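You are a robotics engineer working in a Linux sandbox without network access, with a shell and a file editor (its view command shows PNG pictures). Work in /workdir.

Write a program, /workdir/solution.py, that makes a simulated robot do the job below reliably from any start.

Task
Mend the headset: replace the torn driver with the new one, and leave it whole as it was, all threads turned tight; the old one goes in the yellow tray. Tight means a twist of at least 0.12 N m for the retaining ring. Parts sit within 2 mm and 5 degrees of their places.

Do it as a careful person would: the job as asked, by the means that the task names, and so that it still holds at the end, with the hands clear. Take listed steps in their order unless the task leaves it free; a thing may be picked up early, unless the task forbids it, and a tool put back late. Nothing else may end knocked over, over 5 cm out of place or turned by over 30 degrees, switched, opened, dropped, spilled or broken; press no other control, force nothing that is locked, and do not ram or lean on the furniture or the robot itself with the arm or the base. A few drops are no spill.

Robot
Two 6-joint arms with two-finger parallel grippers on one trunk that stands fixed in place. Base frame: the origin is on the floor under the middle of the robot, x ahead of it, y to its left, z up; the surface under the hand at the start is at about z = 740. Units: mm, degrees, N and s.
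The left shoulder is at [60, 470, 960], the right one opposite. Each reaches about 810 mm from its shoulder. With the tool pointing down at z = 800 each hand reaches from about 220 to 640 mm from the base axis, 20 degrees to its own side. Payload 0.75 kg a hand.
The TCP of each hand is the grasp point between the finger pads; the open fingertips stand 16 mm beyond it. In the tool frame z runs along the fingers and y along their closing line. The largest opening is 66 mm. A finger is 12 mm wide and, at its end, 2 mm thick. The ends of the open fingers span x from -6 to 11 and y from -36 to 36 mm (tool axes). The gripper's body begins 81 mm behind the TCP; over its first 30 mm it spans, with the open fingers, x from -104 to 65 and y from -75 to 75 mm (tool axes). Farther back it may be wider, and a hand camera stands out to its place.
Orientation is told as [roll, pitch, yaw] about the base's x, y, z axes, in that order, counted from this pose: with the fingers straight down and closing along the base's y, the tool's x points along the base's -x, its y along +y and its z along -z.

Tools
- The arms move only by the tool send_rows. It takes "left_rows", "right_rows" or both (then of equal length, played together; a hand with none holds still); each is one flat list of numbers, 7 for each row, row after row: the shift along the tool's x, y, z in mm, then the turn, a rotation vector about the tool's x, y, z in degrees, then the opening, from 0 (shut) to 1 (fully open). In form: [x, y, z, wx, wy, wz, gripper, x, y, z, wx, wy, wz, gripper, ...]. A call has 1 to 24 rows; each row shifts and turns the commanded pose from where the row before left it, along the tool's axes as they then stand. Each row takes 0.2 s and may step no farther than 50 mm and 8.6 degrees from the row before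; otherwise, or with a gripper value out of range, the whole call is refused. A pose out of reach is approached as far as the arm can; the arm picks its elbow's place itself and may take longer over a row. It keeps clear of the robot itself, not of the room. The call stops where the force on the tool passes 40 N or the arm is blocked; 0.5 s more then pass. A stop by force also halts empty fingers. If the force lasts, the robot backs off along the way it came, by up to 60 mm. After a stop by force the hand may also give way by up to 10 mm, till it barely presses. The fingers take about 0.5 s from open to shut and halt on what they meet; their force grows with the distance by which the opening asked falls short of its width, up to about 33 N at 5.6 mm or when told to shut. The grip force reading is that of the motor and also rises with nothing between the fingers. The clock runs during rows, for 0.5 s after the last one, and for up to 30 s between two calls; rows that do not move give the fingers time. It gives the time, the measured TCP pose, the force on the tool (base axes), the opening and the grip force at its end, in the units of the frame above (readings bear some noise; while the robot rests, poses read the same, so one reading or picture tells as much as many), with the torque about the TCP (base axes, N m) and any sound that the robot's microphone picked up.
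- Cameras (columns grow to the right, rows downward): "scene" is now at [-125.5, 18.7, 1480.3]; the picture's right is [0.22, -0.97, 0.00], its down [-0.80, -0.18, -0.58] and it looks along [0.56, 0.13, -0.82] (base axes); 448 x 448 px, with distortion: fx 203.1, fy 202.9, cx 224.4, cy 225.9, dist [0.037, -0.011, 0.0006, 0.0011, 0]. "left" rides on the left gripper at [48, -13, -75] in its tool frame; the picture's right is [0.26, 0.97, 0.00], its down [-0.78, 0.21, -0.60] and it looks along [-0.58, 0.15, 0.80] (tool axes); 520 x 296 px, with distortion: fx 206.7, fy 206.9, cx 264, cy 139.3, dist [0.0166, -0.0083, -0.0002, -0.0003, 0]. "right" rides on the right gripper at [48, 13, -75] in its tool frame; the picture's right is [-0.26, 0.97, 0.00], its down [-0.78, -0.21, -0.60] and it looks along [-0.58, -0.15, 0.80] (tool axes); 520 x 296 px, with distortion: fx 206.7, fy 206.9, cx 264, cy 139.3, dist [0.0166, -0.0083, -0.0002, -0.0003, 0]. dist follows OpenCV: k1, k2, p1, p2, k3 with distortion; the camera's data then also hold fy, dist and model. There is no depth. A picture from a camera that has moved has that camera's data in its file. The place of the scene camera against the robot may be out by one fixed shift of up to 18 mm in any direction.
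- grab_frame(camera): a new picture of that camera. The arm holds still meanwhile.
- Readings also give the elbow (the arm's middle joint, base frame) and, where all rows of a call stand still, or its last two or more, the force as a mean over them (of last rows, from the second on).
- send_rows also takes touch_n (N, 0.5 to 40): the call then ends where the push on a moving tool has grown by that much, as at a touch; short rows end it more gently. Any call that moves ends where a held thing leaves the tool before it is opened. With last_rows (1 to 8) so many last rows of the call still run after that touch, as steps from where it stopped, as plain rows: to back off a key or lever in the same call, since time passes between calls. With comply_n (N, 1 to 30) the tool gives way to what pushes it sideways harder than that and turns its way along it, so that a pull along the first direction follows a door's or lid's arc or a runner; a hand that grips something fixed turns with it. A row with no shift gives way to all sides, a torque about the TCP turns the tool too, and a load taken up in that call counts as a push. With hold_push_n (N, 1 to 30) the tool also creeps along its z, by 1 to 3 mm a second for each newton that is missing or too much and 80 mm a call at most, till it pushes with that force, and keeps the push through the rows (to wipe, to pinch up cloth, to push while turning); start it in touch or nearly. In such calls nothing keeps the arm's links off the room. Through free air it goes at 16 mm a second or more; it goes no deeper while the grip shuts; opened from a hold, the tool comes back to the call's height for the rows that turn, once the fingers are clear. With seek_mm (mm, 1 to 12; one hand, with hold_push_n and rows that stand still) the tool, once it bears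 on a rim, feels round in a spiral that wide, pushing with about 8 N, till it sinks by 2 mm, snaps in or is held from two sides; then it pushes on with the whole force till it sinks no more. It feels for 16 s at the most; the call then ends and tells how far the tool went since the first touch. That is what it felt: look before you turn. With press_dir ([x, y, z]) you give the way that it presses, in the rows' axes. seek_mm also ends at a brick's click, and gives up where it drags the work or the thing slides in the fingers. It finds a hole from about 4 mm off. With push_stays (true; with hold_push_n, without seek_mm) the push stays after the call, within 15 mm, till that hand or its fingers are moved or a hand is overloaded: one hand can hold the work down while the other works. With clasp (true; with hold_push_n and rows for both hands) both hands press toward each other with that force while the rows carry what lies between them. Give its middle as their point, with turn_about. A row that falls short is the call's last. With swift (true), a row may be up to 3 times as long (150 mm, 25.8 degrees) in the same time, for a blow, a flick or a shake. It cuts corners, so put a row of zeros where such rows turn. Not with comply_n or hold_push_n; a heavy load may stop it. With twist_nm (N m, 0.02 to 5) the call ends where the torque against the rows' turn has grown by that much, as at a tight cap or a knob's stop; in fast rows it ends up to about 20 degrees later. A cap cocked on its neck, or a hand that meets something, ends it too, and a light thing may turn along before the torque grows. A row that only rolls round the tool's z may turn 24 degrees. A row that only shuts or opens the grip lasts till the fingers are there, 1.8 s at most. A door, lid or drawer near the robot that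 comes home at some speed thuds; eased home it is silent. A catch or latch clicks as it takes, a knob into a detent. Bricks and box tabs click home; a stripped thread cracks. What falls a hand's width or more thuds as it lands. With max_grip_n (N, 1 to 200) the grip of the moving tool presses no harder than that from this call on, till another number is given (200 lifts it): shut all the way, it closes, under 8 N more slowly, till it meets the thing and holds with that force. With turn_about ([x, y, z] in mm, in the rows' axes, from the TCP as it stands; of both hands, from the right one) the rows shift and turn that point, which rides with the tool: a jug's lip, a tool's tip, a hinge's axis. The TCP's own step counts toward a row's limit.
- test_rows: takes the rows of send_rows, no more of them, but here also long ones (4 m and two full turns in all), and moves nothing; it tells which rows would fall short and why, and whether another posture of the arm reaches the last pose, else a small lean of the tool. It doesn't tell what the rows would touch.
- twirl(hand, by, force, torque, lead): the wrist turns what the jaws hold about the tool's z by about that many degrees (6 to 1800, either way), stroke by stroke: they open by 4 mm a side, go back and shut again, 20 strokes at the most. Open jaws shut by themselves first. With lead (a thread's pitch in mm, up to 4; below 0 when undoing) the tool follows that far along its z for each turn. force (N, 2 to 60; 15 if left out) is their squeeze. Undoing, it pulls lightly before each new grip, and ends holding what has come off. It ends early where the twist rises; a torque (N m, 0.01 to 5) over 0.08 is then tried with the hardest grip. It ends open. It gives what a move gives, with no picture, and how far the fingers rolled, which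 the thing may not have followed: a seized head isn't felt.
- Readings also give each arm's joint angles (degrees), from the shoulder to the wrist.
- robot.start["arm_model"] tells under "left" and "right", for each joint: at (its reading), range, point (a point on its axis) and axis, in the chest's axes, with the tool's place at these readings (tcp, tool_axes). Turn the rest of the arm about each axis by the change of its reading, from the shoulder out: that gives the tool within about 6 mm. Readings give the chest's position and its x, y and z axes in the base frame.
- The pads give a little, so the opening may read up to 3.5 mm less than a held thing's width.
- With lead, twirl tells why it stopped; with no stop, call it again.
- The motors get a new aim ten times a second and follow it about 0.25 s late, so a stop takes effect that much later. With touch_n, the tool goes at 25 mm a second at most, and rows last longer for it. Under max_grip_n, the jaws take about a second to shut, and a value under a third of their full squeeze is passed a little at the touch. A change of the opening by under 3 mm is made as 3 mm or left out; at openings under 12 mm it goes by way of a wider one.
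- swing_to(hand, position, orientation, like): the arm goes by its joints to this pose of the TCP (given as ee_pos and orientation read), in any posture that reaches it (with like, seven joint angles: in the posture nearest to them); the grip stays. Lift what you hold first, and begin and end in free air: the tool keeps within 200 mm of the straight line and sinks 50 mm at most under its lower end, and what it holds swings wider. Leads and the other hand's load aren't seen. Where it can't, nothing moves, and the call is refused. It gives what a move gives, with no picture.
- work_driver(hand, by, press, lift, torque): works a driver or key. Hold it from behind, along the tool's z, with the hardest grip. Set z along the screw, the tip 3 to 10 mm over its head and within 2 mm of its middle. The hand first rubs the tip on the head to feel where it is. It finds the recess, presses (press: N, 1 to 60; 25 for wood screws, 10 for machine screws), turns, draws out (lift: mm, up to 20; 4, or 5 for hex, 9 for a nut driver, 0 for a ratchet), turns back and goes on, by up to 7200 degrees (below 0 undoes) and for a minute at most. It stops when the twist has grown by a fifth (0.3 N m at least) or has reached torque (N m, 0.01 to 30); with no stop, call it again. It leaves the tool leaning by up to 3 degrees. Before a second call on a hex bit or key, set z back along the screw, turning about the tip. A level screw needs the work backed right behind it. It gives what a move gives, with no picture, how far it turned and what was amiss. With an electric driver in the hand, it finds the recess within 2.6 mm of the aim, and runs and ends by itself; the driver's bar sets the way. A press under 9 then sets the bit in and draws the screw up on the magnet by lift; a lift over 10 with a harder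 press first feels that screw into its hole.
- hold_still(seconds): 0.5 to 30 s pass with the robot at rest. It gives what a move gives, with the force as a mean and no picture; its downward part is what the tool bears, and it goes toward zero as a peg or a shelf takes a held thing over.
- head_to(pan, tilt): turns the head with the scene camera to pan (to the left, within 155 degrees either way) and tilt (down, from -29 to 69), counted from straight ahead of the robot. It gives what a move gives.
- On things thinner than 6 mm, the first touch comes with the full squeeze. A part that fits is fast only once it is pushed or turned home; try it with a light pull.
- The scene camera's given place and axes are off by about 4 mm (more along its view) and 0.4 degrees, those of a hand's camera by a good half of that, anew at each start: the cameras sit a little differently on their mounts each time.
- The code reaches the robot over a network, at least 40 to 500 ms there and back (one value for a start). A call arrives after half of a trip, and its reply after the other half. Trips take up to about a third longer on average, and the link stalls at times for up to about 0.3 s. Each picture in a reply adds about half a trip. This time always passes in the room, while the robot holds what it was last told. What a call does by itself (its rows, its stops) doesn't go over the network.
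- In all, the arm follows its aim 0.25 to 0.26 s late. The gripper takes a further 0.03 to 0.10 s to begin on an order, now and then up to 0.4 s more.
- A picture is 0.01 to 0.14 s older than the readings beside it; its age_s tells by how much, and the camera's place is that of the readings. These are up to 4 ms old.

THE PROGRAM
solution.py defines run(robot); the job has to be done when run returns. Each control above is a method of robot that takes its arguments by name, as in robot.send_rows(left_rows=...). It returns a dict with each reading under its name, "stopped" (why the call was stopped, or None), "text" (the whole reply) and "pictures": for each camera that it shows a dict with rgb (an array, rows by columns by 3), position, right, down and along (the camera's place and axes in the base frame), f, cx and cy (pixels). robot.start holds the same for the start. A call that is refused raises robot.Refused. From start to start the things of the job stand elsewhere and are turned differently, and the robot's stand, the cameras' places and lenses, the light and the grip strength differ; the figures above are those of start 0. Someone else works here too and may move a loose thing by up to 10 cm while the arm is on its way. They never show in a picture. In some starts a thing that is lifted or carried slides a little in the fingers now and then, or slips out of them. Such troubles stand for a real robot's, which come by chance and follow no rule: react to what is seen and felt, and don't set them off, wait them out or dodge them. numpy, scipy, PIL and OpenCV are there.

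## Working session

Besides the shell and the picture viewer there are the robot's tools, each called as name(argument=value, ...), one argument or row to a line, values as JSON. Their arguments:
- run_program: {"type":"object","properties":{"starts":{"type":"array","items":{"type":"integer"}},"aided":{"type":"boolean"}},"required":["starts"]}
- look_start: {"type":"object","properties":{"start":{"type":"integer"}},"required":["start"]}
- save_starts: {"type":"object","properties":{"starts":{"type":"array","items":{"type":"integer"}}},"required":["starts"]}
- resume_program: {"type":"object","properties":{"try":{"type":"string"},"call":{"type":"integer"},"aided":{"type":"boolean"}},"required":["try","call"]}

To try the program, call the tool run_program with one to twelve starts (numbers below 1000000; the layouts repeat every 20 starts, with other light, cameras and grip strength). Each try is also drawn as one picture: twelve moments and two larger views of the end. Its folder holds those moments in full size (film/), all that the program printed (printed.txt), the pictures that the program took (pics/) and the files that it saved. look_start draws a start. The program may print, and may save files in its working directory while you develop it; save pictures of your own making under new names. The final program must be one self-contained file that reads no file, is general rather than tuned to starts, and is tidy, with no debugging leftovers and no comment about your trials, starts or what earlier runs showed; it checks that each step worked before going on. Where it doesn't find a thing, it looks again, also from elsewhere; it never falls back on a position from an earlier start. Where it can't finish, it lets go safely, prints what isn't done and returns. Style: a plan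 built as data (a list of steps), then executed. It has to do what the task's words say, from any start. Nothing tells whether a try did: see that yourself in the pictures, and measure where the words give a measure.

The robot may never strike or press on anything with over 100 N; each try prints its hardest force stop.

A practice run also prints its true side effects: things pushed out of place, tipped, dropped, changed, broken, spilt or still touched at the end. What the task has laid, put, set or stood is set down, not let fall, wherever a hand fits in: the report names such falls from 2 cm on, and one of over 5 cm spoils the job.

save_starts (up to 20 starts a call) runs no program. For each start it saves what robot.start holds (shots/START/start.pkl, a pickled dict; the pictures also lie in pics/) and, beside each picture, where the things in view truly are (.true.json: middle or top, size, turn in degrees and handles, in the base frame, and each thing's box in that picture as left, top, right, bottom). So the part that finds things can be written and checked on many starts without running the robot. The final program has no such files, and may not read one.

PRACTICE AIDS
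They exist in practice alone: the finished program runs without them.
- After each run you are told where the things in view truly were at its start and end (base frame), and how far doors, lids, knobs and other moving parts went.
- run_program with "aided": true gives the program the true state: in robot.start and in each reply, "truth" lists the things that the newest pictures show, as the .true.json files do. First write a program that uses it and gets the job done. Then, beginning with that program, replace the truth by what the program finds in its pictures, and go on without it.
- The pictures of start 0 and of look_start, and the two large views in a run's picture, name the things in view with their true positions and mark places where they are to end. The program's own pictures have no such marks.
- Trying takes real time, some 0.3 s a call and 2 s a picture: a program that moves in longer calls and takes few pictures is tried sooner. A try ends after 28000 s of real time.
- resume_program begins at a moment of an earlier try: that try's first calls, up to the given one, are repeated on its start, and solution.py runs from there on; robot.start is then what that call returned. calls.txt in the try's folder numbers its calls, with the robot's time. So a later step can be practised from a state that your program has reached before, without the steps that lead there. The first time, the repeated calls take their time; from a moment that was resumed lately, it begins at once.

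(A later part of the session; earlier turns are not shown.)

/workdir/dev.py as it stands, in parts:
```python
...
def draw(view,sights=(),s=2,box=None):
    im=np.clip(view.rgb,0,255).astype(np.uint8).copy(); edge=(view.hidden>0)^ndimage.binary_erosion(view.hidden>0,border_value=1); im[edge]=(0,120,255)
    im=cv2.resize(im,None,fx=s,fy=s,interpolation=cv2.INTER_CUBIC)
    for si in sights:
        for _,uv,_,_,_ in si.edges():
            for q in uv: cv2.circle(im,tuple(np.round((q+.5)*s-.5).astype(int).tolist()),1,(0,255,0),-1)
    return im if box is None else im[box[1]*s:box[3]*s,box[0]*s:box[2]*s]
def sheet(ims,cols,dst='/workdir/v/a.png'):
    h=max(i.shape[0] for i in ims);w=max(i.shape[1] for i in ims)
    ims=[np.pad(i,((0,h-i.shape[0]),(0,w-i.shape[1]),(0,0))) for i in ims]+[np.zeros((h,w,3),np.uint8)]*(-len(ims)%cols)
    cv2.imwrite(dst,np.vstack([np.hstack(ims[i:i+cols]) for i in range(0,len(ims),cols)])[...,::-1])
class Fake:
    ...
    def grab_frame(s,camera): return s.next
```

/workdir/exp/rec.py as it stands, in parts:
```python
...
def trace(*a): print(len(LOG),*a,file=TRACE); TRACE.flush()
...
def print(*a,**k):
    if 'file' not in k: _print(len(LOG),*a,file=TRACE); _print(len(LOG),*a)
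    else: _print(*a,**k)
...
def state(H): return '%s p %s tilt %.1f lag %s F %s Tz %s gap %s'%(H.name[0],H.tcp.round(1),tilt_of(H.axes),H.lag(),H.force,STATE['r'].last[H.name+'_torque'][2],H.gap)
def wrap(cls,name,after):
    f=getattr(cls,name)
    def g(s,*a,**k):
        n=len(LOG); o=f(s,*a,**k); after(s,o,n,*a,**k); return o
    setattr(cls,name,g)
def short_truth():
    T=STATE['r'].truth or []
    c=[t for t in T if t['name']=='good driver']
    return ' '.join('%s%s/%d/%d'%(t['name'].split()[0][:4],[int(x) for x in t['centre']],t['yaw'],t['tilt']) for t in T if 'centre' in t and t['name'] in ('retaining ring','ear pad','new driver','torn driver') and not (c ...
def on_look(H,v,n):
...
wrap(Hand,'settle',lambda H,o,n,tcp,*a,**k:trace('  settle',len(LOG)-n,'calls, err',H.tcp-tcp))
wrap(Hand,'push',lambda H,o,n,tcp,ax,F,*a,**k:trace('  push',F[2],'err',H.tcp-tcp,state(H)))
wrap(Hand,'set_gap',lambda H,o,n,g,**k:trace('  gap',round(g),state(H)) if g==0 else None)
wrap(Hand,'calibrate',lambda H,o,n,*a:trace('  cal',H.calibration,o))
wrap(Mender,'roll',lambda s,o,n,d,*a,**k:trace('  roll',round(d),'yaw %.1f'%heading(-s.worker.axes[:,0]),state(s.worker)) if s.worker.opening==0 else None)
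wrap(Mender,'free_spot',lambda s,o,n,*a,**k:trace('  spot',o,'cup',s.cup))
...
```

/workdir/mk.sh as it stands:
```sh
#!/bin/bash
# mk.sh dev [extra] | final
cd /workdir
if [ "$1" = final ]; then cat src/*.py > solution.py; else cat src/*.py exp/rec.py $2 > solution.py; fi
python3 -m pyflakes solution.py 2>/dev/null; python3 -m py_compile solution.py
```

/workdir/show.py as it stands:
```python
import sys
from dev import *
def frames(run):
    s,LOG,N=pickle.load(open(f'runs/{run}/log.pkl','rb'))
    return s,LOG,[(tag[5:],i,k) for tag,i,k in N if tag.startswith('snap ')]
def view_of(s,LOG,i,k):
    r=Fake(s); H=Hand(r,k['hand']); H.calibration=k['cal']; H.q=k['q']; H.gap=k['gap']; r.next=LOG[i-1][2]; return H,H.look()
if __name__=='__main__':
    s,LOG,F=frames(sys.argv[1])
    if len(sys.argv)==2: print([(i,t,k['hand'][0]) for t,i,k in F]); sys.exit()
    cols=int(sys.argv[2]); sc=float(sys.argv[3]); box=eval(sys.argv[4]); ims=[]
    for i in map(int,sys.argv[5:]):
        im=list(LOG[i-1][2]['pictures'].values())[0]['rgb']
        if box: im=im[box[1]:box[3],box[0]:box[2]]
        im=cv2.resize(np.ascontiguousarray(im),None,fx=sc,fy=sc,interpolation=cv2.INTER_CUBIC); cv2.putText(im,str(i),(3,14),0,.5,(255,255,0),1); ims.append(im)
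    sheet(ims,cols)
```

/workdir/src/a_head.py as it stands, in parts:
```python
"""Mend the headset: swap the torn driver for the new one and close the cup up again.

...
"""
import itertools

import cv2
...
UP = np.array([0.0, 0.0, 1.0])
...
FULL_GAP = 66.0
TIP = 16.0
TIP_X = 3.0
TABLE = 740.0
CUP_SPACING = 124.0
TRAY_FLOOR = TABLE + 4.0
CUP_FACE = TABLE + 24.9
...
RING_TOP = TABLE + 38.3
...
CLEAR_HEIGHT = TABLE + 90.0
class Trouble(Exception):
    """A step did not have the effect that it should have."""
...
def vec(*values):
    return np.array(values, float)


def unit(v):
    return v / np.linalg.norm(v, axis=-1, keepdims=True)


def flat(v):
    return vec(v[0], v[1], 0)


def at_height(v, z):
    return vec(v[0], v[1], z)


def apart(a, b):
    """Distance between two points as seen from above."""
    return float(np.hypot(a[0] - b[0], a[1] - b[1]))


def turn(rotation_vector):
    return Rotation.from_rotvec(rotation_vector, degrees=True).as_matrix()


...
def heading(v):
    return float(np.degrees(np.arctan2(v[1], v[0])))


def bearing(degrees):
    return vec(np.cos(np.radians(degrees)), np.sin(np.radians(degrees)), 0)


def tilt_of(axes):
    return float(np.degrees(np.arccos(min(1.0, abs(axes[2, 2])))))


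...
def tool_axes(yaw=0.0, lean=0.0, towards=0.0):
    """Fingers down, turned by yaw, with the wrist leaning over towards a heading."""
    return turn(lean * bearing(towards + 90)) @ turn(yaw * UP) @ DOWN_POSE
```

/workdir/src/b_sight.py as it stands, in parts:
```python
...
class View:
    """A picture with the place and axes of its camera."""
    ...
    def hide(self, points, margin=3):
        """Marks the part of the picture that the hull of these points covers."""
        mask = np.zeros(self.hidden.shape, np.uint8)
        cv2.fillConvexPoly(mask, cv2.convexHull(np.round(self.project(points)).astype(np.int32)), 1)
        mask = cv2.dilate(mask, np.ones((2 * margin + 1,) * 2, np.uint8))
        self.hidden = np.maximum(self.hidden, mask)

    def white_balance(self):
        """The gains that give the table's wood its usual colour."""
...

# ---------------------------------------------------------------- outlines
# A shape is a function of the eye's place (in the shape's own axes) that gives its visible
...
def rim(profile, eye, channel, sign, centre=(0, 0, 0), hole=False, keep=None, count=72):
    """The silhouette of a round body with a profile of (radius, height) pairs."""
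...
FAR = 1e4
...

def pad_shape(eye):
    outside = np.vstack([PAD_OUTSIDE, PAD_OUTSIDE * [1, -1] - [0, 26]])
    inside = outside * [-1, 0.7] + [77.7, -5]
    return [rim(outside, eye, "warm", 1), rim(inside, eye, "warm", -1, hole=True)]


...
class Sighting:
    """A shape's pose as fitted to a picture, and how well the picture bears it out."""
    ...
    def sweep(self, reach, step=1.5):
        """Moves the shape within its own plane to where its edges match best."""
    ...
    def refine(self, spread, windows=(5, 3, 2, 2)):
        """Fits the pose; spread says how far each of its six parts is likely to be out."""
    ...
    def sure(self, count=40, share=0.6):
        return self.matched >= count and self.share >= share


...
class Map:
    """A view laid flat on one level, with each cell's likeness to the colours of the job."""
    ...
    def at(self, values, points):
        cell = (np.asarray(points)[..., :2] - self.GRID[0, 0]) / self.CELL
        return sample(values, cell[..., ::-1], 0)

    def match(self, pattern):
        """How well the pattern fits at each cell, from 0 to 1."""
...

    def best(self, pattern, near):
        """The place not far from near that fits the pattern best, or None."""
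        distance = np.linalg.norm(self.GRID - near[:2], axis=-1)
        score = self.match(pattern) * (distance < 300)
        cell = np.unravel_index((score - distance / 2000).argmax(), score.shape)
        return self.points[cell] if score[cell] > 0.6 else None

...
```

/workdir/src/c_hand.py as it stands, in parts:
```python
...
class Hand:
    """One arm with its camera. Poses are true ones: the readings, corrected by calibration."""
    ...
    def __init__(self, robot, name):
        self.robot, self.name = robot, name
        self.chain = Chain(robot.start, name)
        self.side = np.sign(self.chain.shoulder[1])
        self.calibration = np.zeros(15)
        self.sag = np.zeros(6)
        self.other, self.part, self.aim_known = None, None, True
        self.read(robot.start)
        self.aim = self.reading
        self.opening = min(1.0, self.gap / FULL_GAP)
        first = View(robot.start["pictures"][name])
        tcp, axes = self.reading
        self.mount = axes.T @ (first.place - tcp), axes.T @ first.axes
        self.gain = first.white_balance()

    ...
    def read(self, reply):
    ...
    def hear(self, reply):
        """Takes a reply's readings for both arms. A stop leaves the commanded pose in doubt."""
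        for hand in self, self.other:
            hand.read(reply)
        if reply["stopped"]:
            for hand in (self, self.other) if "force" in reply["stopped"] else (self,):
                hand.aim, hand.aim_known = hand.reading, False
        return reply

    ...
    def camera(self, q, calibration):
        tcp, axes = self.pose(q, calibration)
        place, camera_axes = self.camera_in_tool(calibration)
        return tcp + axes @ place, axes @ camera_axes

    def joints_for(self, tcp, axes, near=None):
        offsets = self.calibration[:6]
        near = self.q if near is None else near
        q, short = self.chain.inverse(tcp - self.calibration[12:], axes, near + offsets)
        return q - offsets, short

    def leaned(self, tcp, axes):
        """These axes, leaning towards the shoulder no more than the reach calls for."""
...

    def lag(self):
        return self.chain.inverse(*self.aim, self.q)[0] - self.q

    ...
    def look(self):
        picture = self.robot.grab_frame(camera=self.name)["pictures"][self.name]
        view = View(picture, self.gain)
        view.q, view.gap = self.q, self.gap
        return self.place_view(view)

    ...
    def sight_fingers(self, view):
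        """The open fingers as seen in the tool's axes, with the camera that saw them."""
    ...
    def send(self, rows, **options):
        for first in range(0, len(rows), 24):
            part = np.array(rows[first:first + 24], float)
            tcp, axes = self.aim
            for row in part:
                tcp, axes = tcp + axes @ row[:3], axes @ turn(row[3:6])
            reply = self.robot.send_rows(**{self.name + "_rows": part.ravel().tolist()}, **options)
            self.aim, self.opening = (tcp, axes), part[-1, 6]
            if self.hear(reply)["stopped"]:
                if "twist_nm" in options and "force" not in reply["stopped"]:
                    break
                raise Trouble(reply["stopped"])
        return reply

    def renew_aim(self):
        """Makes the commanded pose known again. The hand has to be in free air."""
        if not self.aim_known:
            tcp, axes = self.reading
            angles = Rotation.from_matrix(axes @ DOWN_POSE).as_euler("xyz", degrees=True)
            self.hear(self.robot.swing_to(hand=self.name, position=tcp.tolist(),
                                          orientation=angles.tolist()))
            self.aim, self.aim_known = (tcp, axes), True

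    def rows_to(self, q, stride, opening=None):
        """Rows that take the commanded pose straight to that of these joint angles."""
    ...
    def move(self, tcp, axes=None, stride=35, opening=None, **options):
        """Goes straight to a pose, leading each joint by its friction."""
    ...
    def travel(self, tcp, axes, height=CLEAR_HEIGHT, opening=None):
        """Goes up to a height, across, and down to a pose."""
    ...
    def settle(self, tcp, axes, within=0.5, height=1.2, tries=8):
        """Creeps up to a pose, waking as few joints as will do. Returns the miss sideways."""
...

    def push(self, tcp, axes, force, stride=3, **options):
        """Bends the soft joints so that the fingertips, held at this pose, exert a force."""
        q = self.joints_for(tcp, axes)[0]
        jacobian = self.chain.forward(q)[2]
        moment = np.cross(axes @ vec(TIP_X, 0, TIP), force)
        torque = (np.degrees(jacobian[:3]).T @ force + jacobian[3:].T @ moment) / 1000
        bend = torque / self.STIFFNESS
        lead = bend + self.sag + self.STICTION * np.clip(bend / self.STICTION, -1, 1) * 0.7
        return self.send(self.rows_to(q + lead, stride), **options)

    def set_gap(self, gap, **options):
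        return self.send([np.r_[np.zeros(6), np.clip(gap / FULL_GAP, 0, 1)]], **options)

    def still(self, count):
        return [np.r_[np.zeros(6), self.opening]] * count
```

View /workdir/v/a.png

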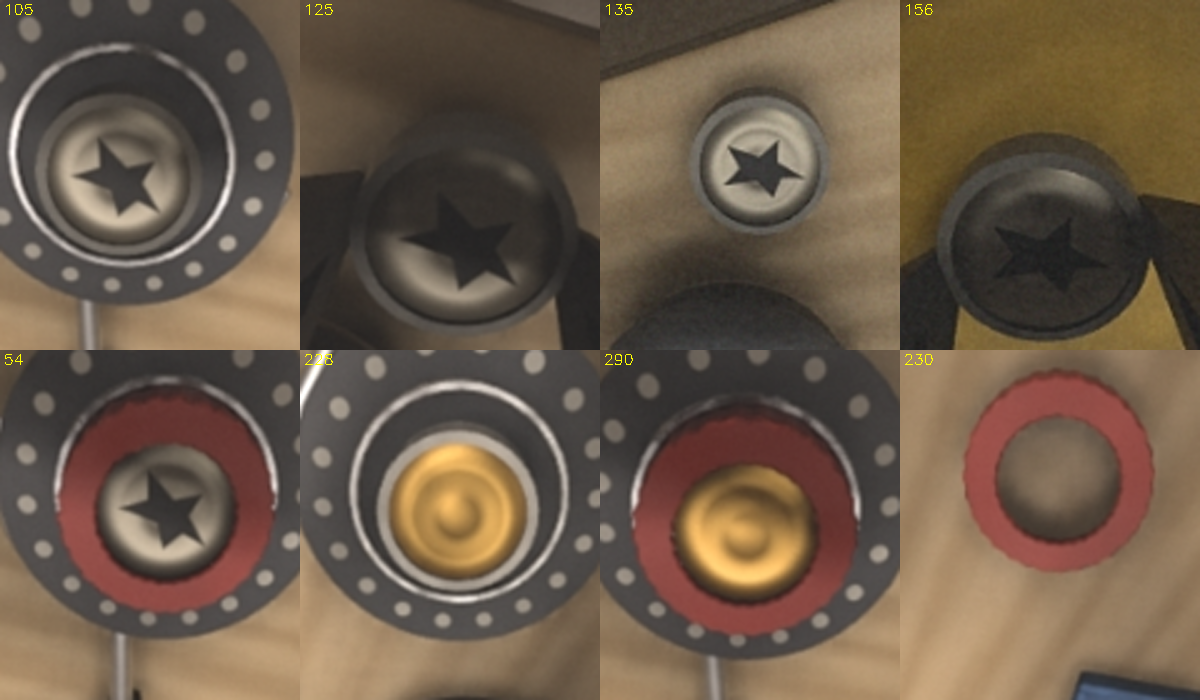

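```bash
cd /workdir && python3 - <<'E'
import re
def sub(f,a,b):
    s=open(f).read(); assert s.count(a)==1,(f,a,s.count(a)); open(f,'w').write(s.replace(a,b))
B='src/b_sight.py'; C='src/c_hand.py'
sub(B,'''    inside = outside * [-1, 0.7] + [77.7, -5]
    return [rim(outside, eye, "warm", 1), rim(inside, eye, "warm", -1, hole=True)]''',
'''    return [rim(outside, eye, "warm", 1),
            rim([(28.7, -7), (28.7, -24.5)], eye, "warm", -1, hole=True, keep=(10, FAR))]''')
sub(B,'''def pad_shape(eye):''','''def torn_driver_on_cup_shape(eye):
    return [rim([(20, 0)], eye, "light", -1), rim([(17.36, 0)], eye, "light", 1, keep=(-FAR, 10))]


def pad_shape(eye):''')
sub(B,'''    def best(self, pattern, near):
        """The place not far from near that fits the pattern best, or None."""
        distance = np.linalg.norm(self.GRID - near[:2], axis=-1)
        score = self.match(pattern) * (distance < 300)
''','''    def distance(self, point):
        return np.linalg.norm(self.GRID - point[:2], axis=-1)

    def share_around(self, colour, point, radius):
        """How much of a circle round a point has this colour, as far as it is seen."""
        circle = np.array([point + radius * bearing(angle) for angle in range(0, 360, 10)])
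        return self.at(self.colours[colour], circle).sum() / max(self.at(self.seen, circle).sum(), 6)

    def best(self, pattern, near, avoid):
        """The place not far from near that fits the pattern best, or None."""
        distance = self.distance(near)
        score = self.match(pattern) * (distance < 300) * (self.distance(avoid) > 45)
''')
sub(C,'''            self.aim, self.opening = (tcp, axes), part[-1, 6]
            if self.hear(reply)["stopped"]:
                if "twist_nm" in options and "force" not in reply["stopped"]:
                    break
                raise Trouble(reply["stopped"])
        return reply
''','''            self.aim, self.opening = (tcp, axes), part[-1, 6]
            stopped = self.hear(reply)["stopped"] or ""
            if self.part and ("left the tool" in stopped or not self.part.fills(self.gap)):
                self.lose_part()
            if stopped and (not options or "force" in stopped):
                raise Trouble(stopped)
            if stopped:
                break
        return reply

    def lose_part(self):
        part = self.part
        part.top, self.part = at_height(self.held_top(), TABLE + part.height), None
        raise Trouble(f"the {part.name} slipped out of the fingers")
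''')
sub(C,'''    def lag(self):''','''    def held_top(self):
        return self.tcp + self.axes @ self.part.in_tool[0]

    def lag(self):''')
sub(C,'''    def set_gap(self, gap, **options):
        return self.send([np.r_[np.zeros(6), np.clip(gap / FULL_GAP, 0, 1)]], **options)

    def still(self, count):
        return [np.r_[np.zeros(6), self.opening]] * count
''','''    def roll(self, degrees, rise=0.0, step=10, **options):
        """Turns about the fingers, anticlockwise as seen from above."""
        count = max(1, int(np.ceil(abs(degrees) / step)))
        return self.send([vec(0, 0, -rise / count, 0, 0, -degrees / count, self.opening)] * count, **options)

    def set_gap(self, gap):
        self.send([np.r_[np.zeros(6), np.clip(gap / FULL_GAP, 0, 1)]])
''')
sub(C,'''        for hand in self, self.other:
            hand.read(reply)
''','''        for hand in self, self.other:
            hand.read(reply)
        self.sounds += str(reply.get("heard") or "")
''')
sub(C,'''        self.other, self.part, self.aim_known = None, None, True
''','''        self.other, self.part, self.aim_known, self.sounds = None, None, True, ""
''')
sub(C,'''    def push(self, tcp, axes, force, stride=3, **options):
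        """Bends the soft joints so that the fingertips, held at this pose, exert a force."""
        q = self.joints_for(tcp, axes)[0]
''','''    def push(self, tcp, axes, newtons, stride=3):
        """Bends the soft joints so that the fingertips, held at this pose, press downwards."""
        q, force = self.joints_for(tcp, axes)[0], -newtons * UP
''')
sub(C,"return self.send(self.rows_to(q + lead, stride), **options)\n\n    def roll","self.send(self.rows_to(q + lead, stride))\n\n    def roll")
sub('exp/rec.py',"trace('  push',F[2],","trace('  push',F,")
sub('exp/rec.py',"""wrap(Mender,'roll',lambda s,o,n,d,*a,**k:trace('  roll',round(d),'yaw %.1f'%heading(-s.worker.axes[:,0]),state(s.worker)) if s.worker.opening==0 else None)""",
"""wrap(Hand,'roll',lambda H,o,n,d,*a,**k:trace('  roll',round(d),'yaw %.1f'%heading(-H.axes[:,0]),state(H)) if H.opening==0 else None)
wrap(Mender,'seated',lambda s,o,n,p,*a,**k:trace('  seated',p.name,o))""")
E
cat > src/d_job.py <<'E'
# ---------------------------------------------------------------- the parts

class Part:
    """A round part: its looks and size, how the fingers take it, and where it is."""

    def __init__(self, name, shapes, pattern, radius, height, seat, depth, width,
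                 squash=0.0, aside=0.0, ahead=TIP_X):
        self.name, self.shapes, self.pattern = name, shapes, pattern
        self.radius, self.height, self.seat = radius, height, seat
        self.depth, self.width, self.squash = depth, width, squash
        self.aside, self.ahead = aside, ahead
        self.in_cup = True
        self.top, self.normal = None, UP
        self.spot = None
        self.in_tool = None

    def fills(self, gap):
        return self.width - self.squash - 4 < gap < self.width + 4

    def hull(self, top):
        return np.array([top + self.radius * bearing(angle) - down * UP
                         for angle in range(0, 360, 15) for down in (0, min(self.height, 13))])

    def sight(self, view, top, axes=np.eye(3), reach=0, spread=3):
        """The part as seen near this pose, or None."""
        for shape in self.shapes:
            sighting = Sighting(view, shape, top, axes).sweep(reach)
            sighting.refine([spread] * 3 + [3, 3, 0.1], (8, 5, 3, 2, 2))
            if sighting.sure(28) and abs(sighting.centre[2] - top[2]) < 12:
                return sighting


def upright(normal):
    """The least turn that brings this direction to point up."""
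    axis = np.cross(normal, UP)
    return turn(np.degrees(axis * np.arctan2(np.linalg.norm(axis), normal[2])
                           / max(np.linalg.norm(axis), 1e-9)))


def way_round(start, goal, obstacle, clearance):
    """Waypoints from start to goal that keep clear of a round obstacle."""
    line = start + np.linspace(0, 1, 40)[:, None] * (goal - start)
    close = [heading(point - obstacle) for point in line if apart(point, obstacle) < clearance - 3]
    if not close:
        return [goal]
    arc = (close[-1] - close[0] + 180) % 360 - 180
    angles = close[0] + np.linspace(0, arc, 2 + int(abs(arc) / 30))
    return [obstacle + clearance * bearing(angle) for angle in angles] + [goal]


# ---------------------------------------------------------------- the job

class Mender:
    """The worker hand takes the torn cup apart while the helper holds the headset down.

    The worker keeps track of its cup and the helper of the good one, each by its own camera.
    """

    HOLD_FORCE = 18.0
    TIGHT = 0.22
    STROKE = 100

    def __init__(self, robot):
        self.robot = robot
        self.worker, self.helper = Hand(robot, "left"), Hand(robot, "right")
        self.worker.other, self.helper.other = self.helper, self.worker
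        self.pad = Part("ear pad", [pad_shape],
                        (("grey", 32, 46, 0.7), ("wood", 0, 20, 0.15), ("wood", 56, 64, 0.15)),
                        49, 26, PAD_TOP, depth=9.3, width=18.9, squash=8, aside=39)
        self.ring = Part("retaining ring", [ring_shape],
                         (("red", 19, 25, 1), ("grey", 33, 45, -0.3)),
                         26, 13.5, RING_TOP, depth=8, width=51, ahead=0)
        self.torn = Part("torn driver", [torn_driver_shape, torn_driver_on_cup_shape],
                         (("grey", 0, 19, 1), ("grey", 30, 40, -0.7)),
                         20, 16, DRIVER_TOP, depth=6.3, width=38.5)
        self.new = Part("new driver", [new_driver_shape],
                        (("gold", 0, 13, 1), ("red", 19, 25, -1), ("gold", 26, 34, -1)),
                        20, 16, DRIVER_TOP, depth=6.3, width=38.5)
        self.new.in_cup = False
        self.cup, self.good_cup, self.way, self.tray = None, None, None, None
        self.holding = None

    # -- where things are

    @property
    def yaw(self):
        return heading(self.way) % 180 - 90

    def middle(self, hand):
        """The point between the cups, as this hand has last seen it."""
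        half = CUP_SPACING / 2 * self.way
        return self.cup - half if hand is self.worker else self.good_cup + half

    def other_cup(self, hand):
        return self.middle(hand) - CUP_SPACING / 2 * self.way

    def set_headset(self, hand, middle, way):
        self.way = unit(flat(way))
        self.good_cup = flat(middle) - CUP_SPACING / 2 * self.way
        if hand is self.worker:
            self.cup = flat(middle) + CUP_SPACING / 2 * self.way

    def rest(self, hand):
        hand.travel(vec(280, 350 * hand.side, 930), tool_axes(), opening=1)

    def scene_views(self):
        """Views from the head, with the free hands out of the way."""
        for hand in self.worker, self.helper:
            if not hand.part and not (self.holding and hand is self.helper):
                self.rest(hand)
        for pan, tilt in (0, 50), (25, 55), (-25, 55):
            self.worker.hear(self.robot.head_to(pan=pan, tilt=tilt))
            yield scene_view(self.robot.grab_frame(camera="scene"))

    def overview(self, hand, x, y):
        if self.holding:
            y = hand.side * max(hand.side * y, hand.side * self.cup[1] + 20)
        hand.travel(vec(np.clip(x, 240, 430), y, 955), tool_axes(), opening=1)
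        return hand.look()

    def overviews(self, hand, place):
        """Wide views of the table around a place: first the hand's own, then the head's."""
        for back, aside in (110, 0), (190, 0), (110, 130), (30, 0):
            yield self.overview(hand, place[0] - back, place[1] + aside * hand.side)
        yield from self.scene_views()

    def survey(self):
        """Finds the headset and both trays from the head, and gives each hand its role."""
        for view in itertools.chain([scene_view(self.robot.start)], self.scene_views()):
            low = Map(view, TABLE + 15)
            cups, spares, tray = Map(view, RING_TOP).cups(), low.tray("blue"), low.tray("gold")
            if cups and spares and tray:
                break
        else:
            raise Trouble("the headset and the two trays are not all in sight")
        if (cups[1] - cups[0])[1] * self.worker.side < 0:
            self.worker, self.helper = self.helper, self.worker
        self.set_headset(self.worker, (cups[0] + cups[1]) / 2, cups[1] - cups[0])
        self.new.top, self.tray = at_height(spares[0], TABLE + 22), tray[0]
        self.rest(self.helper)

    def find_headset(self, hand):
        self.let_go()
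        for view in self.overviews(hand, self.middle(hand)):
            cups = Map(view, RING_TOP).cups(self.way)
            if cups:
                return self.set_headset(hand, (cups[0] + cups[1]) / 2, cups[1] - cups[0])
        raise Trouble("the headset is not in sight")

    def calibrate(self, hand):
        """Looks at the headset from four sides and fits the arm's errors to what it sees."""
        near = 1 if hand is self.worker else -1
        headset, views, fingers = vec(*self.middle(hand)[:2], self.yaw), [], []
        hand.calibration = np.zeros(15)
        for back, across, z, yaw in (45, 35, 900, 0), (0, 62, 838, 0), (0, 62, 838, -65), (0, 62, 838, 70):
            over = at_height(headset, z) + near * across * self.way - vec(back, 0, 0)
            hand.travel(over, tool_axes(yaw * hand.side), opening=1)
            view = hand.look()
            finger_sighting = hand.sight_fingers(view)
            if finger_sighting[0].sure(30):
                fingers.append(finger_sighting)
            sighting = Sighting(view, headset_shape, at_height(headset, RING_TOP), turn(headset[2] * UP))
            sighting.sweep(12 if views else 56, 2).refine([10] * 3 + [4] * 3, (10, 6, 4, 3, 2, 2))
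            misfit = np.inf
            if sighting.sure(70):
                views.append((sighting, (view.place, view.axes)))
                headset, misfit = hand.calibrate(views, fingers, headset)
            if misfit > 5:
                self.find_headset(hand)
                raise Trouble("the headset is not where it was")
            self.set_headset(hand, headset, turn((headset[2] - self.yaw) * UP) @ self.way)
        if hand is self.worker:
            self.rest(hand)

    def sight_cup(self, view, reach=12):
        """Measures the worker's cup in a view. Returns the middle of its face, or None."""
        if self.pad.in_cup:
            sighting = Sighting(view, closed_cup_shape, at_height(self.cup, RING_TOP))
            sighting.sweep(reach, 1).refine([4, 4, 2, 0.5, 0.5, 0.1], (6, 4, 3, 2, 2))
        else:
            sighting = Sighting(view, cup_face_shape, at_height(self.cup, CUP_FACE), turn(self.yaw * UP))
            sighting.sweep(reach, 1).refine([3, 3, 1.5, 0.4, 0.4, 4], (4, 3, 2, 2))
        if not sighting.sure(35, 0.55):
            return None
        if not self.pad.in_cup:
            self.way = turn((heading(sighting.axes[:, 0]) - self.yaw) * UP) @ self.way
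        self.cup = flat(sighting.centre)
        return sighting.centre - (RING_TOP - CUP_FACE) * UP * self.pad.in_cup

    def look_at_cup(self, yaw):
        """The worker's empty hand measures its cup from above. Returns the view and the face."""
        self.worker.travel(at_height(self.cup, CLEAR_HEIGHT), tool_axes(yaw), opening=1)
        view = self.worker.look()
        face = self.sight_cup(view, 12 if self.holding else 24)
        if face is None:
            self.find_headset(self.worker)
            raise Trouble("the cup is not where it was")
        return view, face

    def seated(self, part, yaw):
        """How far a part in the cup is seen to be from its seat, sideways and in height."""
        view, face = self.look_at_cup(yaw)
        seat = face + (part.seat - CUP_FACE) * UP
        sighting = part.sight(view, seat, reach=6)
        if sighting is None:
            return np.inf, np.inf
        part.top, part.normal = sighting.centre, sighting.axes[:, 2]
        return apart(part.top, seat), part.top[2] - seat[2]

    def find(self, hand, part, yaw):
        """Measures a loose part from close above, searching for it if it is not there."""
        def measure(top, reach):
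            hand.travel(at_height(top, CLEAR_HEIGHT), tool_axes(yaw), opening=1)
            view = hand.look()
            for z in top[2], TABLE + part.height, CUP_FACE + part.height:
                sighting = part.sight(view, at_height(top, z), reach=reach, spread=5)
                if sighting and apart(sighting.centre, self.other_cup(hand)) > 30:
                    return sighting

        def guesses():
            last = part.top
            yield last
            for view in self.overviews(hand, last):
                guess = Map(view, TABLE + part.height).best(part.pattern, last, self.other_cup(hand))
                if guess is not None:
                    yield guess

        for guess in guesses():
            sighting = measure(guess, 54)
            if sighting and apart(sighting.centre, guess) > 8:
                sighting = measure(sighting.centre, 8)
            if sighting:
                part.top, part.normal = sighting.centre, sighting.axes[:, 2]
                return sighting.view
        raise Trouble(f"the {part.name} is not in sight")

    def free_spot(self, part, for_helper=False):
        """A bare piece of table near the cup, with room for the part and the fingers."""
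        worker = self.worker
        for x, aside in ((250, -40), (340, 20)) if for_helper else ((270, 170), (270, 300)):
            table = Map(self.overview(worker, x, self.cup[1] + aside * worker.side), TABLE)
            room = table.room()
            for cup in self.cup, self.other_cup(worker):
                room = np.minimum(room, table.distance(cup) - 52)
            points = table.points[::2, ::2].reshape(-1, 3)
            reach = [np.linalg.norm((points - hand.chain.shoulder)[:, :2], axis=1)
                     for hand in (worker, self.helper)[:1 + for_helper]]
            spare = table.at(room, points) - part.radius - (8 if for_helper else 20)
            if for_helper:
                for side in -1, 1:
                    spare = np.minimum(spare, table.at(room, points + side * vec(0, 32, 0)) - 20)
                cost = np.maximum(np.max(reach, 0), 540) - 4 * np.minimum(spare, 10)
            else:
                spare[(points - self.cup) @ self.way < 20] = -1
                cost = table.at(table.distance(self.cup), points) - 8 * np.minimum(spare, 20)
            usable = (spare > 0) & (reach[0] > 240) & (np.max(reach, 0) < 630) & (points[:, 0] < 475)
            if usable.any():
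                return points[usable][cost[usable].argmin()]
        raise Trouble(f"there is no room to put down the {part.name}")

    # -- holding the headset

    def hold(self):
        """The helper presses the good cup's pad down with its shut fingertips."""
        helper = self.helper
        if self.holding and helper.aim_known:
            return
        self.let_go()

        def leaning(swing):
            return tool_axes(self.yaw + swing, 43, heading(-self.way) + swing)

        def on_pad(ring_top, axes):
            return ring_top + 39 * self.way + (PAD_TOP - RING_TOP) * UP - axes @ vec(TIP_X, 0, TIP)

        def awkwardness(swing):
            tcp = on_pad(at_height(self.good_cup, RING_TOP), leaning(swing))
            q, short = helper.joints_for(tcp, leaning(swing))
            return 100 * short + max(0, 40 - q[4]) + max(0, 42 - q[2]) + 0.3 * abs(swing + 15 * helper.side)

        axes = leaning(min(range(-30, 31, 5), key=awkwardness))
        helper.travel(at_height(self.good_cup - 8 * self.way, CLEAR_HEIGHT + 12), axes, opening=1)
        sighting = Sighting(helper.look(), closed_cup_shape, at_height(self.good_cup, RING_TOP))
        if not sighting.sweep(30).refine([5, 5, 3, 1, 1, 0.1], (6, 4, 3, 2, 2)).sure():
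            self.find_headset(helper)
            raise Trouble("the good cup is not where it was")
        self.good_cup = flat(sighting.centre)
        tcp = on_pad(sighting.centre, axes)
        helper.move(tcp + 22 * UP, axes, opening=0)
        helper.move(tcp + 9 * UP, axes, 8)
        helper.settle(tcp + 4 * UP, axes, 1, 2)
        self.holding = tcp + UP, axes
        for newtons in 3, self.HOLD_FORCE:
            helper.push(*self.holding, newtons)
        if abs(helper.tcp[2] - tcp[2]) > 5 or apart(helper.tcp, tcp) > 7:
            self.let_go()
            raise Trouble("the helper missed the pad")

    def let_go(self):
        if self.holding:
            tcp, axes = self.holding
            self.holding = None
            self.helper.move(tcp + 12 * UP, axes, 4)
            self.helper.move(tcp + 40 * UP - 30 * self.way, axes)
            self.rest(self.helper)

    # -- taking and putting

    def grip_pose(self, part, top, axes):
        return top - part.depth * UP + part.aside * self.way - axes @ vec(part.ahead, 0, TIP)

    def grip(self, hand, part, yaw):
        """Closes the fingers on a part whose top has just been measured."""
        lie = upright(part.normal).T if part.normal[2] < np.cos(np.radians(8)) else np.eye(3)
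        axes = lie @ tool_axes(yaw)
        axes = hand.leaned(self.grip_pose(part, part.top, axes) + 18 * UP, axes)
        tcp = self.grip_pose(part, part.top, axes)
        hand.move(tcp + 22 * UP, axes, opening=min(1, (part.width + 15) / FULL_GAP))
        hand.settle(tcp + 14 * UP, axes, 1.2, 2.5, 5)
        hand.move(tcp + 2 * UP, axes, 5)
        if hand.settle(tcp, axes, 0.8, 1, 6) > 3 or abs(hand.tcp[2] - tcp[2]) > 3:
            raise Trouble(f"the fingers do not get round the {part.name}")
        hand.set_gap(0)
        if not part.fills(hand.gap):
            raise Trouble(f"the fingers missed the {part.name}")
        centre = hand.axes.T @ (part.top - hand.tcp)
        centre[1] = part.aside * np.sign(centre[1])
        hand.part, part.in_tool = part, (centre, hand.axes.T @ lie)

    def take(self, part, yaw):
        """The worker grips a part, in the cup or wherever it lies."""
        if part.in_cup:
            part.top, part.normal = self.look_at_cup(yaw)[1] + (part.seat - CUP_FACE) * UP, UP
        else:
            self.find(self.worker, part, yaw)
        self.grip(self.worker, part, yaw)

    def sight_held(self, hand, view):
        """Measures how the part sits in the fingers. Returns whether it was made out."""
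        part = hand.part
        for reach in 0, 9:
            sighting = part.sight(view, hand.held_top(), hand.axes @ part.in_tool[1], reach)
            if sighting:
                part.in_tool = hand.axes.T @ (sighting.centre - hand.tcp), hand.axes.T @ sighting.axes
                return True
        return False

    def pose_for(self, hand, top, yaw):
        """The tool's pose that has the held part level with its top at this point."""
        centre, axes = hand.part.in_tool
        level = upright(tool_axes(yaw) @ axes[:, 2]) @ tool_axes(yaw)
        level = hand.leaned(top - level @ centre, level)
        return top - level @ centre, level

    def carry(self, hand, place, yaw):
        """Lifts the held part just clear of the cup and the trays and takes it to a place."""
        part = hand.part
        part.in_cup = False
        z = part.seat + 19
        rise = z - hand.held_top()[2]
        if rise > 2:
            hand.move(hand.tcp + min(rise, 12) * UP, stride=3)
            hand.move(hand.tcp + max(rise - 12, 0) * UP, stride=6)
        for point in way_round(hand.held_top(), place, self.other_cup(hand), part.radius + 65):
            hand.move(*self.pose_for(hand, at_height(point, z), yaw), stride=20)

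    def release(self, hand):
        part = hand.part
        part.top, part.normal, hand.part = hand.held_top(), UP, None
        hand.set_gap(part.width + 14)
        hand.move(hand.tcp + 20 * UP, stride=6)

    def set_down(self, hand, spot, yaw):
        """Lowers the held part until it stands on the spot, and lets it go."""
        part = hand.part
        top = spot + part.height * UP
        hand.move(*self.pose_for(hand, top + 10 * UP, yaw), stride=8)
        self.sight_held(hand, hand.look())
        tcp, axes = self.pose_for(hand, top, yaw)
        hand.settle(tcp + 5 * UP, axes, 2, 2.5, 3)
        hand.push(tcp, axes, 4, 2)
        if hand.tcp[2] > tcp[2] + 6:
            raise Trouble(f"something is in the way of the {part.name}")
        self.release(hand)

    def park(self, hand):
        """Puts the held part on its spot on the table."""
        yaw = heading(-hand.axes[:, 0])
        self.carry(hand, hand.part.spot, yaw)
        self.set_down(hand, hand.part.spot, yaw)

    def fetch(self, part, yaw, cup_yaw):
        """Brings a loose part to the cup."""
        self.look_at_cup(cup_yaw)
        self.take(part, yaw)
        self.carry(self.worker, self.cup, cup_yaw)

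    def line_up(self, yaw, gaps, within):
        """Brings the held part over the cup's middle by sight, nearer at each look."""
        worker, part = self.worker, self.worker.part
        face = at_height(self.cup, CUP_FACE)
        for gap in gaps + gaps[-1:] * 2:
            tcp, axes = self.pose_for(worker, face + (part.seat - CUP_FACE + gap) * UP, yaw)
            worker.settle(tcp, axes, within if gap == gaps[-1] else 1.2, 1.1)
            view = worker.look()
            if not self.sight_held(worker, view) and part is not self.pad:
                raise Trouble(f"the {part.name} cannot be made out in the fingers")
            if part is not self.pad:
                view.hide(part.hull(worker.held_top()), 2)
                face = self.sight_cup(view, 4)
                if face is None:
                    raise Trouble("the cup is not where it was")
            if gap == gaps[-1] and apart(worker.held_top(), face) < 1.5 * within:
                break
        return face

    def lower_into_cup(self, yaw, gaps, rest, within):
        """Lines the held part up and lowers it until it rests that far over its seat."""
        worker, part = self.worker, self.worker.part
        for _ in range(4):
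            face = self.line_up(yaw, gaps, within)
            tcp, axes = self.pose_for(worker, face + (part.seat - CUP_FACE + rest) * UP, yaw)
            worker.settle(tcp + (gaps[-1] - rest - 3.5) * UP, axes, within, 0.9, 1)
            for newtons in 3, 6:
                worker.push(tcp, axes, newtons, 1.5)
                if worker.tcp[2] < tcp[2] + (1.5 if newtons == 3 else 2.8):
                    part.in_cup = True
                    return
            gaps = gaps[-1:]
        raise Trouble(f"the {part.name} does not go in")

    # -- the retaining ring

    def grip_ring_anew(self, yaw, lift):
        worker = self.worker
        worker.part = None
        worker.set_gap(FULL_GAP)
        worker.roll(yaw - heading(-worker.axes[:, 0]), step=20)
        axes = tool_axes(yaw)
        worker.settle(self.grip_pose(self.ring, at_height(self.cup, RING_TOP + lift), axes), axes, 0.9, 1.2, 4)
        worker.set_gap(0)
        if not self.ring.fills(worker.gap):
            raise Trouble("the fingers missed the retaining ring")
        worker.part = self.ring

    def loosen_ring(self):
        """Unscrews the ring until it lifts off, and keeps hold of it."""
        ring, worker = self.ring, self.worker
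        yaw = min(0, self.STROKE * worker.side)
        self.take(ring, yaw)
        for stroke in range(16 if ring.in_cup else 0):
            if stroke:
                self.grip_ring_anew(yaw, min(stroke, 2))
            worker.roll(self.STROKE, 0.8)
            if stroke % 2 and stroke > 2:
                heights = vec(worker.tcp[2], self.helper.tcp[2])
                ring.in_tool = vec(0, 0, TIP - ring.depth), worker.axes.T
                worker.move(worker.tcp + 7 * UP, stride=2)
                rise = vec(worker.tcp[2], self.helper.tcp[2]) - heights
                if rise[0] > 4.5 and rise[1] < 1:
                    ring.in_cup = False
                    break
        if ring.in_cup:
            raise Trouble("the retaining ring does not come off")

    def tighten_ring(self, yaw):
        """Turns the held ring until two strokes in a row end at the twist asked."""
        worker = self.worker
        for stroke in range(12):
            if stroke:
                self.grip_ring_anew(yaw, 0.5)
            if (worker.roll(-self.STROKE, -0.8, 4.5, twist_nm=self.TIGHT)["stopped"]
                    and worker.roll(-16, 0, 1.5, twist_nm=self.TIGHT)["stopped"]):
                return self.release(worker)
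        raise Trouble("the retaining ring does not get tight")

    # -- the steps

    def pull_off_pad(self):
        pad, worker = self.pad, self.worker
        pad.spot = self.free_spot(pad)
        self.hold()
        self.take(pad, self.yaw)
        helper_height = self.helper.tcp[2]
        worker.move(worker.tcp + 11 * UP, stride=2)
        if self.helper.tcp[2] > helper_height + 2:
            raise Trouble("the ear pad does not come off")
        self.park(worker)

    def unscrew_ring(self):
        self.ring.spot = self.free_spot(self.ring)
        self.hold()
        self.loosen_ring()
        self.park(self.worker)

    def take_out_torn_driver(self):
        self.let_go()
        self.torn.spot = self.free_spot(self.torn, for_helper=True)
        self.take(self.torn, 0)
        self.park(self.worker)
        self.rest(self.worker)

    def bin_torn_driver(self):
        helper, torn = self.helper, self.torn
        for view in self.overviews(helper, self.tray):
            tray = Map(view, TABLE + 22).tray("gold")
            if tray:
                break
        else:
            raise Trouble("the yellow tray is not in sight")
        self.tray = tray[0]
        yaw = helper.side * ((helper.side * (tray[1] - 90) + 70) % 180 - 70)
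        self.find(helper, torn, 0)
        self.grip(helper, torn, 0)
        torn.spot = torn.top - torn.height * UP
        self.carry(helper, self.tray, yaw)
        view = helper.look()
        view.hide(torn.hull(helper.held_top()))
        if Map(view, TRAY_FLOOR).share_around("gold", self.tray, 42) < 0.85:
            raise Trouble("the yellow tray is not where it was")
        self.set_down(helper, self.tray, yaw)
        view = self.find(helper, torn, yaw)
        if Map(view, TABLE + 10).share_around("gold", torn.top, 30) < 0.7:
            raise Trouble("the torn driver is not in the yellow tray")

    def seat_new_driver(self):
        new = self.new
        if not self.holding:
            self.rest(self.helper)
        new.spot = self.free_spot(new)
        self.hold()
        self.fetch(new, 80 * self.worker.side, 0)
        self.lower_into_cup(0, (11, 7.5), 0, 0.5)
        self.release(self.worker)
        aside, up = self.seated(new, 0)
        if aside > 1.8 or up > 2.5:
            new.in_cup = False
            raise Trouble("the new driver does not sit in its place")

    def screw_on_ring(self):
        ring = self.ring
        yaw = max(0, self.STROKE * self.worker.side)
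        self.hold()
        if ring.in_cup:
            self.loosen_ring()
            self.carry(self.worker, self.cup, yaw)
        else:
            self.fetch(ring, yaw, yaw)
        self.lower_into_cup(yaw, (15, 11.5), 2.5, 0.6)
        self.tighten_ring(yaw)
        aside, up = self.seated(ring, 0)
        if aside > 1.8 or up > 1.8:
            raise Trouble("the retaining ring does not sit in its place")

    def press_on_pad(self):
        pad, worker = self.pad, self.worker
        self.hold()
        worker.sounds = ""
        self.fetch(pad, self.yaw, self.yaw)
        self.lower_into_cup(self.yaw, (17,), 3, 0.7)
        self.release(worker)
        axes = tool_axes(self.yaw)
        tcp = at_height(self.cup, PAD_TOP) - axes @ vec(TIP_X, 0, TIP)
        worker.move(tcp + 14 * UP, axes, opening=1)
        worker.settle(tcp + 7 * UP, axes, 1, 2)
        for newtons in 5, 10, 15, 20, 26:
            worker.push(tcp, axes, newtons)
        worker.move(tcp + 15 * UP, axes, 4)
        aside, up = self.seated(pad, self.yaw)
        if aside > 2.5 or up > 3:
            raise Trouble("the ear pad does not sit in its place")

    def clear_hands(self):
        self.let_go()
        for hand in self.worker, self.helper:
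            self.rest(hand)

    def recover(self):
        """Frees the hands after trouble. What they carry is set down first."""
        for hand in self.worker, self.helper:
            if hand is self.helper and self.holding:
                continue
            with contextlib.suppress(Trouble, self.robot.Refused):
                if hand.part and not hand.part.in_cup:
                    self.park(hand)
            with contextlib.suppress(Trouble, self.robot.Refused):
                if hand.part and not hand.part.in_cup:
                    drop = hand.held_top()[2] - TABLE - hand.part.height
                    hand.move(hand.tcp - drop * UP, stride=3, touch_n=8)
            with contextlib.suppress(Trouble, self.robot.Refused):
                if hand.part:
                    self.release(hand)
                elif hand.tcp[2] < CLEAR_HEIGHT - 15:
                    hand.set_gap(max(hand.gap + 14, 30))
                    hand.move(hand.tcp + 20 * UP, stride=6)


def attempt(job, name, step, tries=5):
    for _ in range(tries):
        try:
            step()
            print("done:", name)
            return True
        except (Trouble, job.robot.Refused) as trouble:
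            print(f"trouble ({name}): {trouble}")
            job.recover()
    return False


def run(robot):
    job = Mender(robot)
    # Each step: what it is, what does it, and whether the later steps depend on it.
    plan = [
        ("find the headset and the trays", job.survey, True),
        ("calibrate the working arm", lambda: job.calibrate(job.worker), True),
        ("calibrate the helping arm", lambda: job.calibrate(job.helper), True),
        ("pull off the ear pad", job.pull_off_pad, True),
        ("unscrew the retaining ring", job.unscrew_ring, True),
        ("take out the torn driver", job.take_out_torn_driver, True),
        ("put the torn driver in the yellow tray", job.bin_torn_driver, False),
        ("seat the new driver", job.seat_new_driver, True),
        ("screw the retaining ring tight", job.screw_on_ring, True),
        ("press the ear pad on", job.press_on_pad, True),
    ]
    undone = []
    for number, (name, step, needed) in enumerate(plan):
        if not attempt(job, name, step):
            undone += [entry[0] for entry in plan[number:]] if needed else [name]
            if needed:
                break
    if not attempt(job, "take the hands away", job.clear_hands):
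        undone.append("take the hands away")
    print("not done: " + "; ".join(undone) if undone else "the headset is mended")
E
python3 - <<'E'
def sub(f,a,b):
    s=open(f).read(); assert s.count(a)==1,(f,a,s.count(a)); open(f,'w').write(s.replace(a,b))
sub('/workdir/src/a_head.py','import itertools\n','import contextlib\nimport itertools\n')
sub('/workdir/src/b_sight.py','''# ---------------------------------------------------------------- outlines''','''def scene_view(reply):
    picture = reply["pictures"]["scene"]
    return View(picture, View(picture).white_balance())


# ---------------------------------------------------------------- outlines''')
E
cd /workdir && ./mk.sh dev && python3 - <<'E'
from dev import *
from show import frames,view_of
s,LOG,F=frames('011_start3')
J=Mender(Fake(s))
for i,p,top in (105,J.torn,(361,112,774.5)),(135,J.torn,(276,20,756)),(228,J.new,(361.3,111.3,774.5)),(290,J.ring,(360.9,111.1,778.3)),(54,J.ring,(362.4,113.8,778.3)),(29,J.pad,(362.5,113.3,790)),(293,J.pad,(302,230,766)),(312,J.pad,(302,230,766)),(334,J.pad,(307,228,766)),(45,J.pad,(305,230,776)):
    k=[k for t,j,k in F if j==i][0]; H,v=view_of(s,LOG,i,k)
    S=p.sight(v,vec(*top),reach=6)
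    print(i,p.name,S and (S.shape.__name__,S.matched,round(S.share,2),S.centre-top,round(tilt_of(S.axes),1)))
k=[k for t,j,k in F if j==156][0]; H,v=view_of(s,LOG,156,k); v.hide(J.torn.hull(vec(410,-185,770))); print(Map(v,TRAY_FLOOR).share_around('gold',vec(410,-185,744),42))
E
```

```text
105 torn driver None
135 torn driver ('torn_driver_shape', 62, np.float64(0.86), array([0.56, 0.42, 0.89]), 1.3)
228 new driver None
290 retaining ring ('ring_shape', 112, np.float64(0.98), array([0.07, 0.03, 0.17]), 0.8)
54 retaining ring ('ring_shape', 113, np.float64(1.0), array([ 0.32,  0.1 , -0.15]), 0.4)
29 ear pad None
293 ear pad ('pad_shape', 74, np.float64(0.89), array([-0.04, -0.39, -0.88]), 1.7)
312 ear pad ('pad_shape', 71, np.float64(0.88), array([-0.16, -1.01, -0.72]), 1.5)
334 ear pad ('pad_shape', 76, np.float64(0.9), array([-0.67,  0.11, -0.8 ]), 1.7)
45 ear pad ('pad_shape', 34, np.float64(0.89), array([-0.15,  0.81, -0.79]), 3.0)
0.928894
```

```bash
cd /workdir && python3 - <<'E'
from dev import *
from show import frames,view_of
s,LOG,F=frames('011_start3')
J=Mender(Fake(s)); ims=[]
for i,sh,top in (105,torn_driver_on_cup_shape,(361,112,774.5)),(228,new_driver_shape,(361.3,111.3,774.5)),(29,pad_shape,(362.5,113.3,790)):
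    k=[k for t,j,k in F if j==i][0]; H,v=view_of(s,LOG,i,k)
    for reach,win in (0,(8,5,3,2,2)),(6,(8,5,3,2,2)),(0,(4,3,2,2)),(6,(3,2,2)):
        S=Sighting(v,sh,vec(*top)).sweep(reach,1); c=S.centre-top; S.refine([3,3,3,3,3,.1],win)
        print(i,reach,win,c,S.matched,round(S.share,2),S.centre-top,round(tilt_of(S.axes),1))
    ims.append(draw(v,[S],2,(140,0,400,200)))
sheet(ims,3)
E
```

```text
105 0 (8, 5, 3, 2, 2) [0. 0. 0.] 62 0.55 [-1.   -0.57  8.23] 10.6
105 6 (8, 5, 3, 2, 2) [ 0. -1.  0.] 39 0.35 [ 2.56 -1.48  3.9 ] 1.3
105 0 (4, 3, 2, 2) [0. 0. 0.] 113 1.0 [ 0.09 -0.72  1.6 ] 1.3
105 6 (3, 2, 2) [ 0. -1.  0.] 113 1.0 [ 0.09 -0.72  1.61] 1.3
228 0 (8, 5, 3, 2, 2) [0. 0. 0.] 77 0.55 [0.24 0.37 4.16] 13.8
228 6 (8, 5, 3, 2, 2) [0. 1. 0.] 79 0.56 [ 0.71 -0.48  7.67] 12.4
228 0 (4, 3, 2, 2) [0. 0. 0.] 140 1.0 [0.27 0.33 1.59] 0.2
228 6 (3, 2, 2) [0. 1. 0.] 140 1.0 [0.27 0.33 1.59] 0.2
29 0 (8, 5, 3, 2, 2) [0. 0. 0.] 47 0.59 [ 2.71 -0.59  0.54] 4.7
29 6 (8, 5, 3, 2, 2) [2. 0. 0.] 47 0.59 [ 2.71 -0.58  0.54] 4.7
29 0 (4, 3, 2, 2) [0. 0. 0.] 45 0.58 [ 0.04 -0.07  0.01] 0.0
29 6 (3, 2, 2) [2. 0. 0.] 48 0.6 [ 2.72 -0.63  0.5 ] 4.6
```

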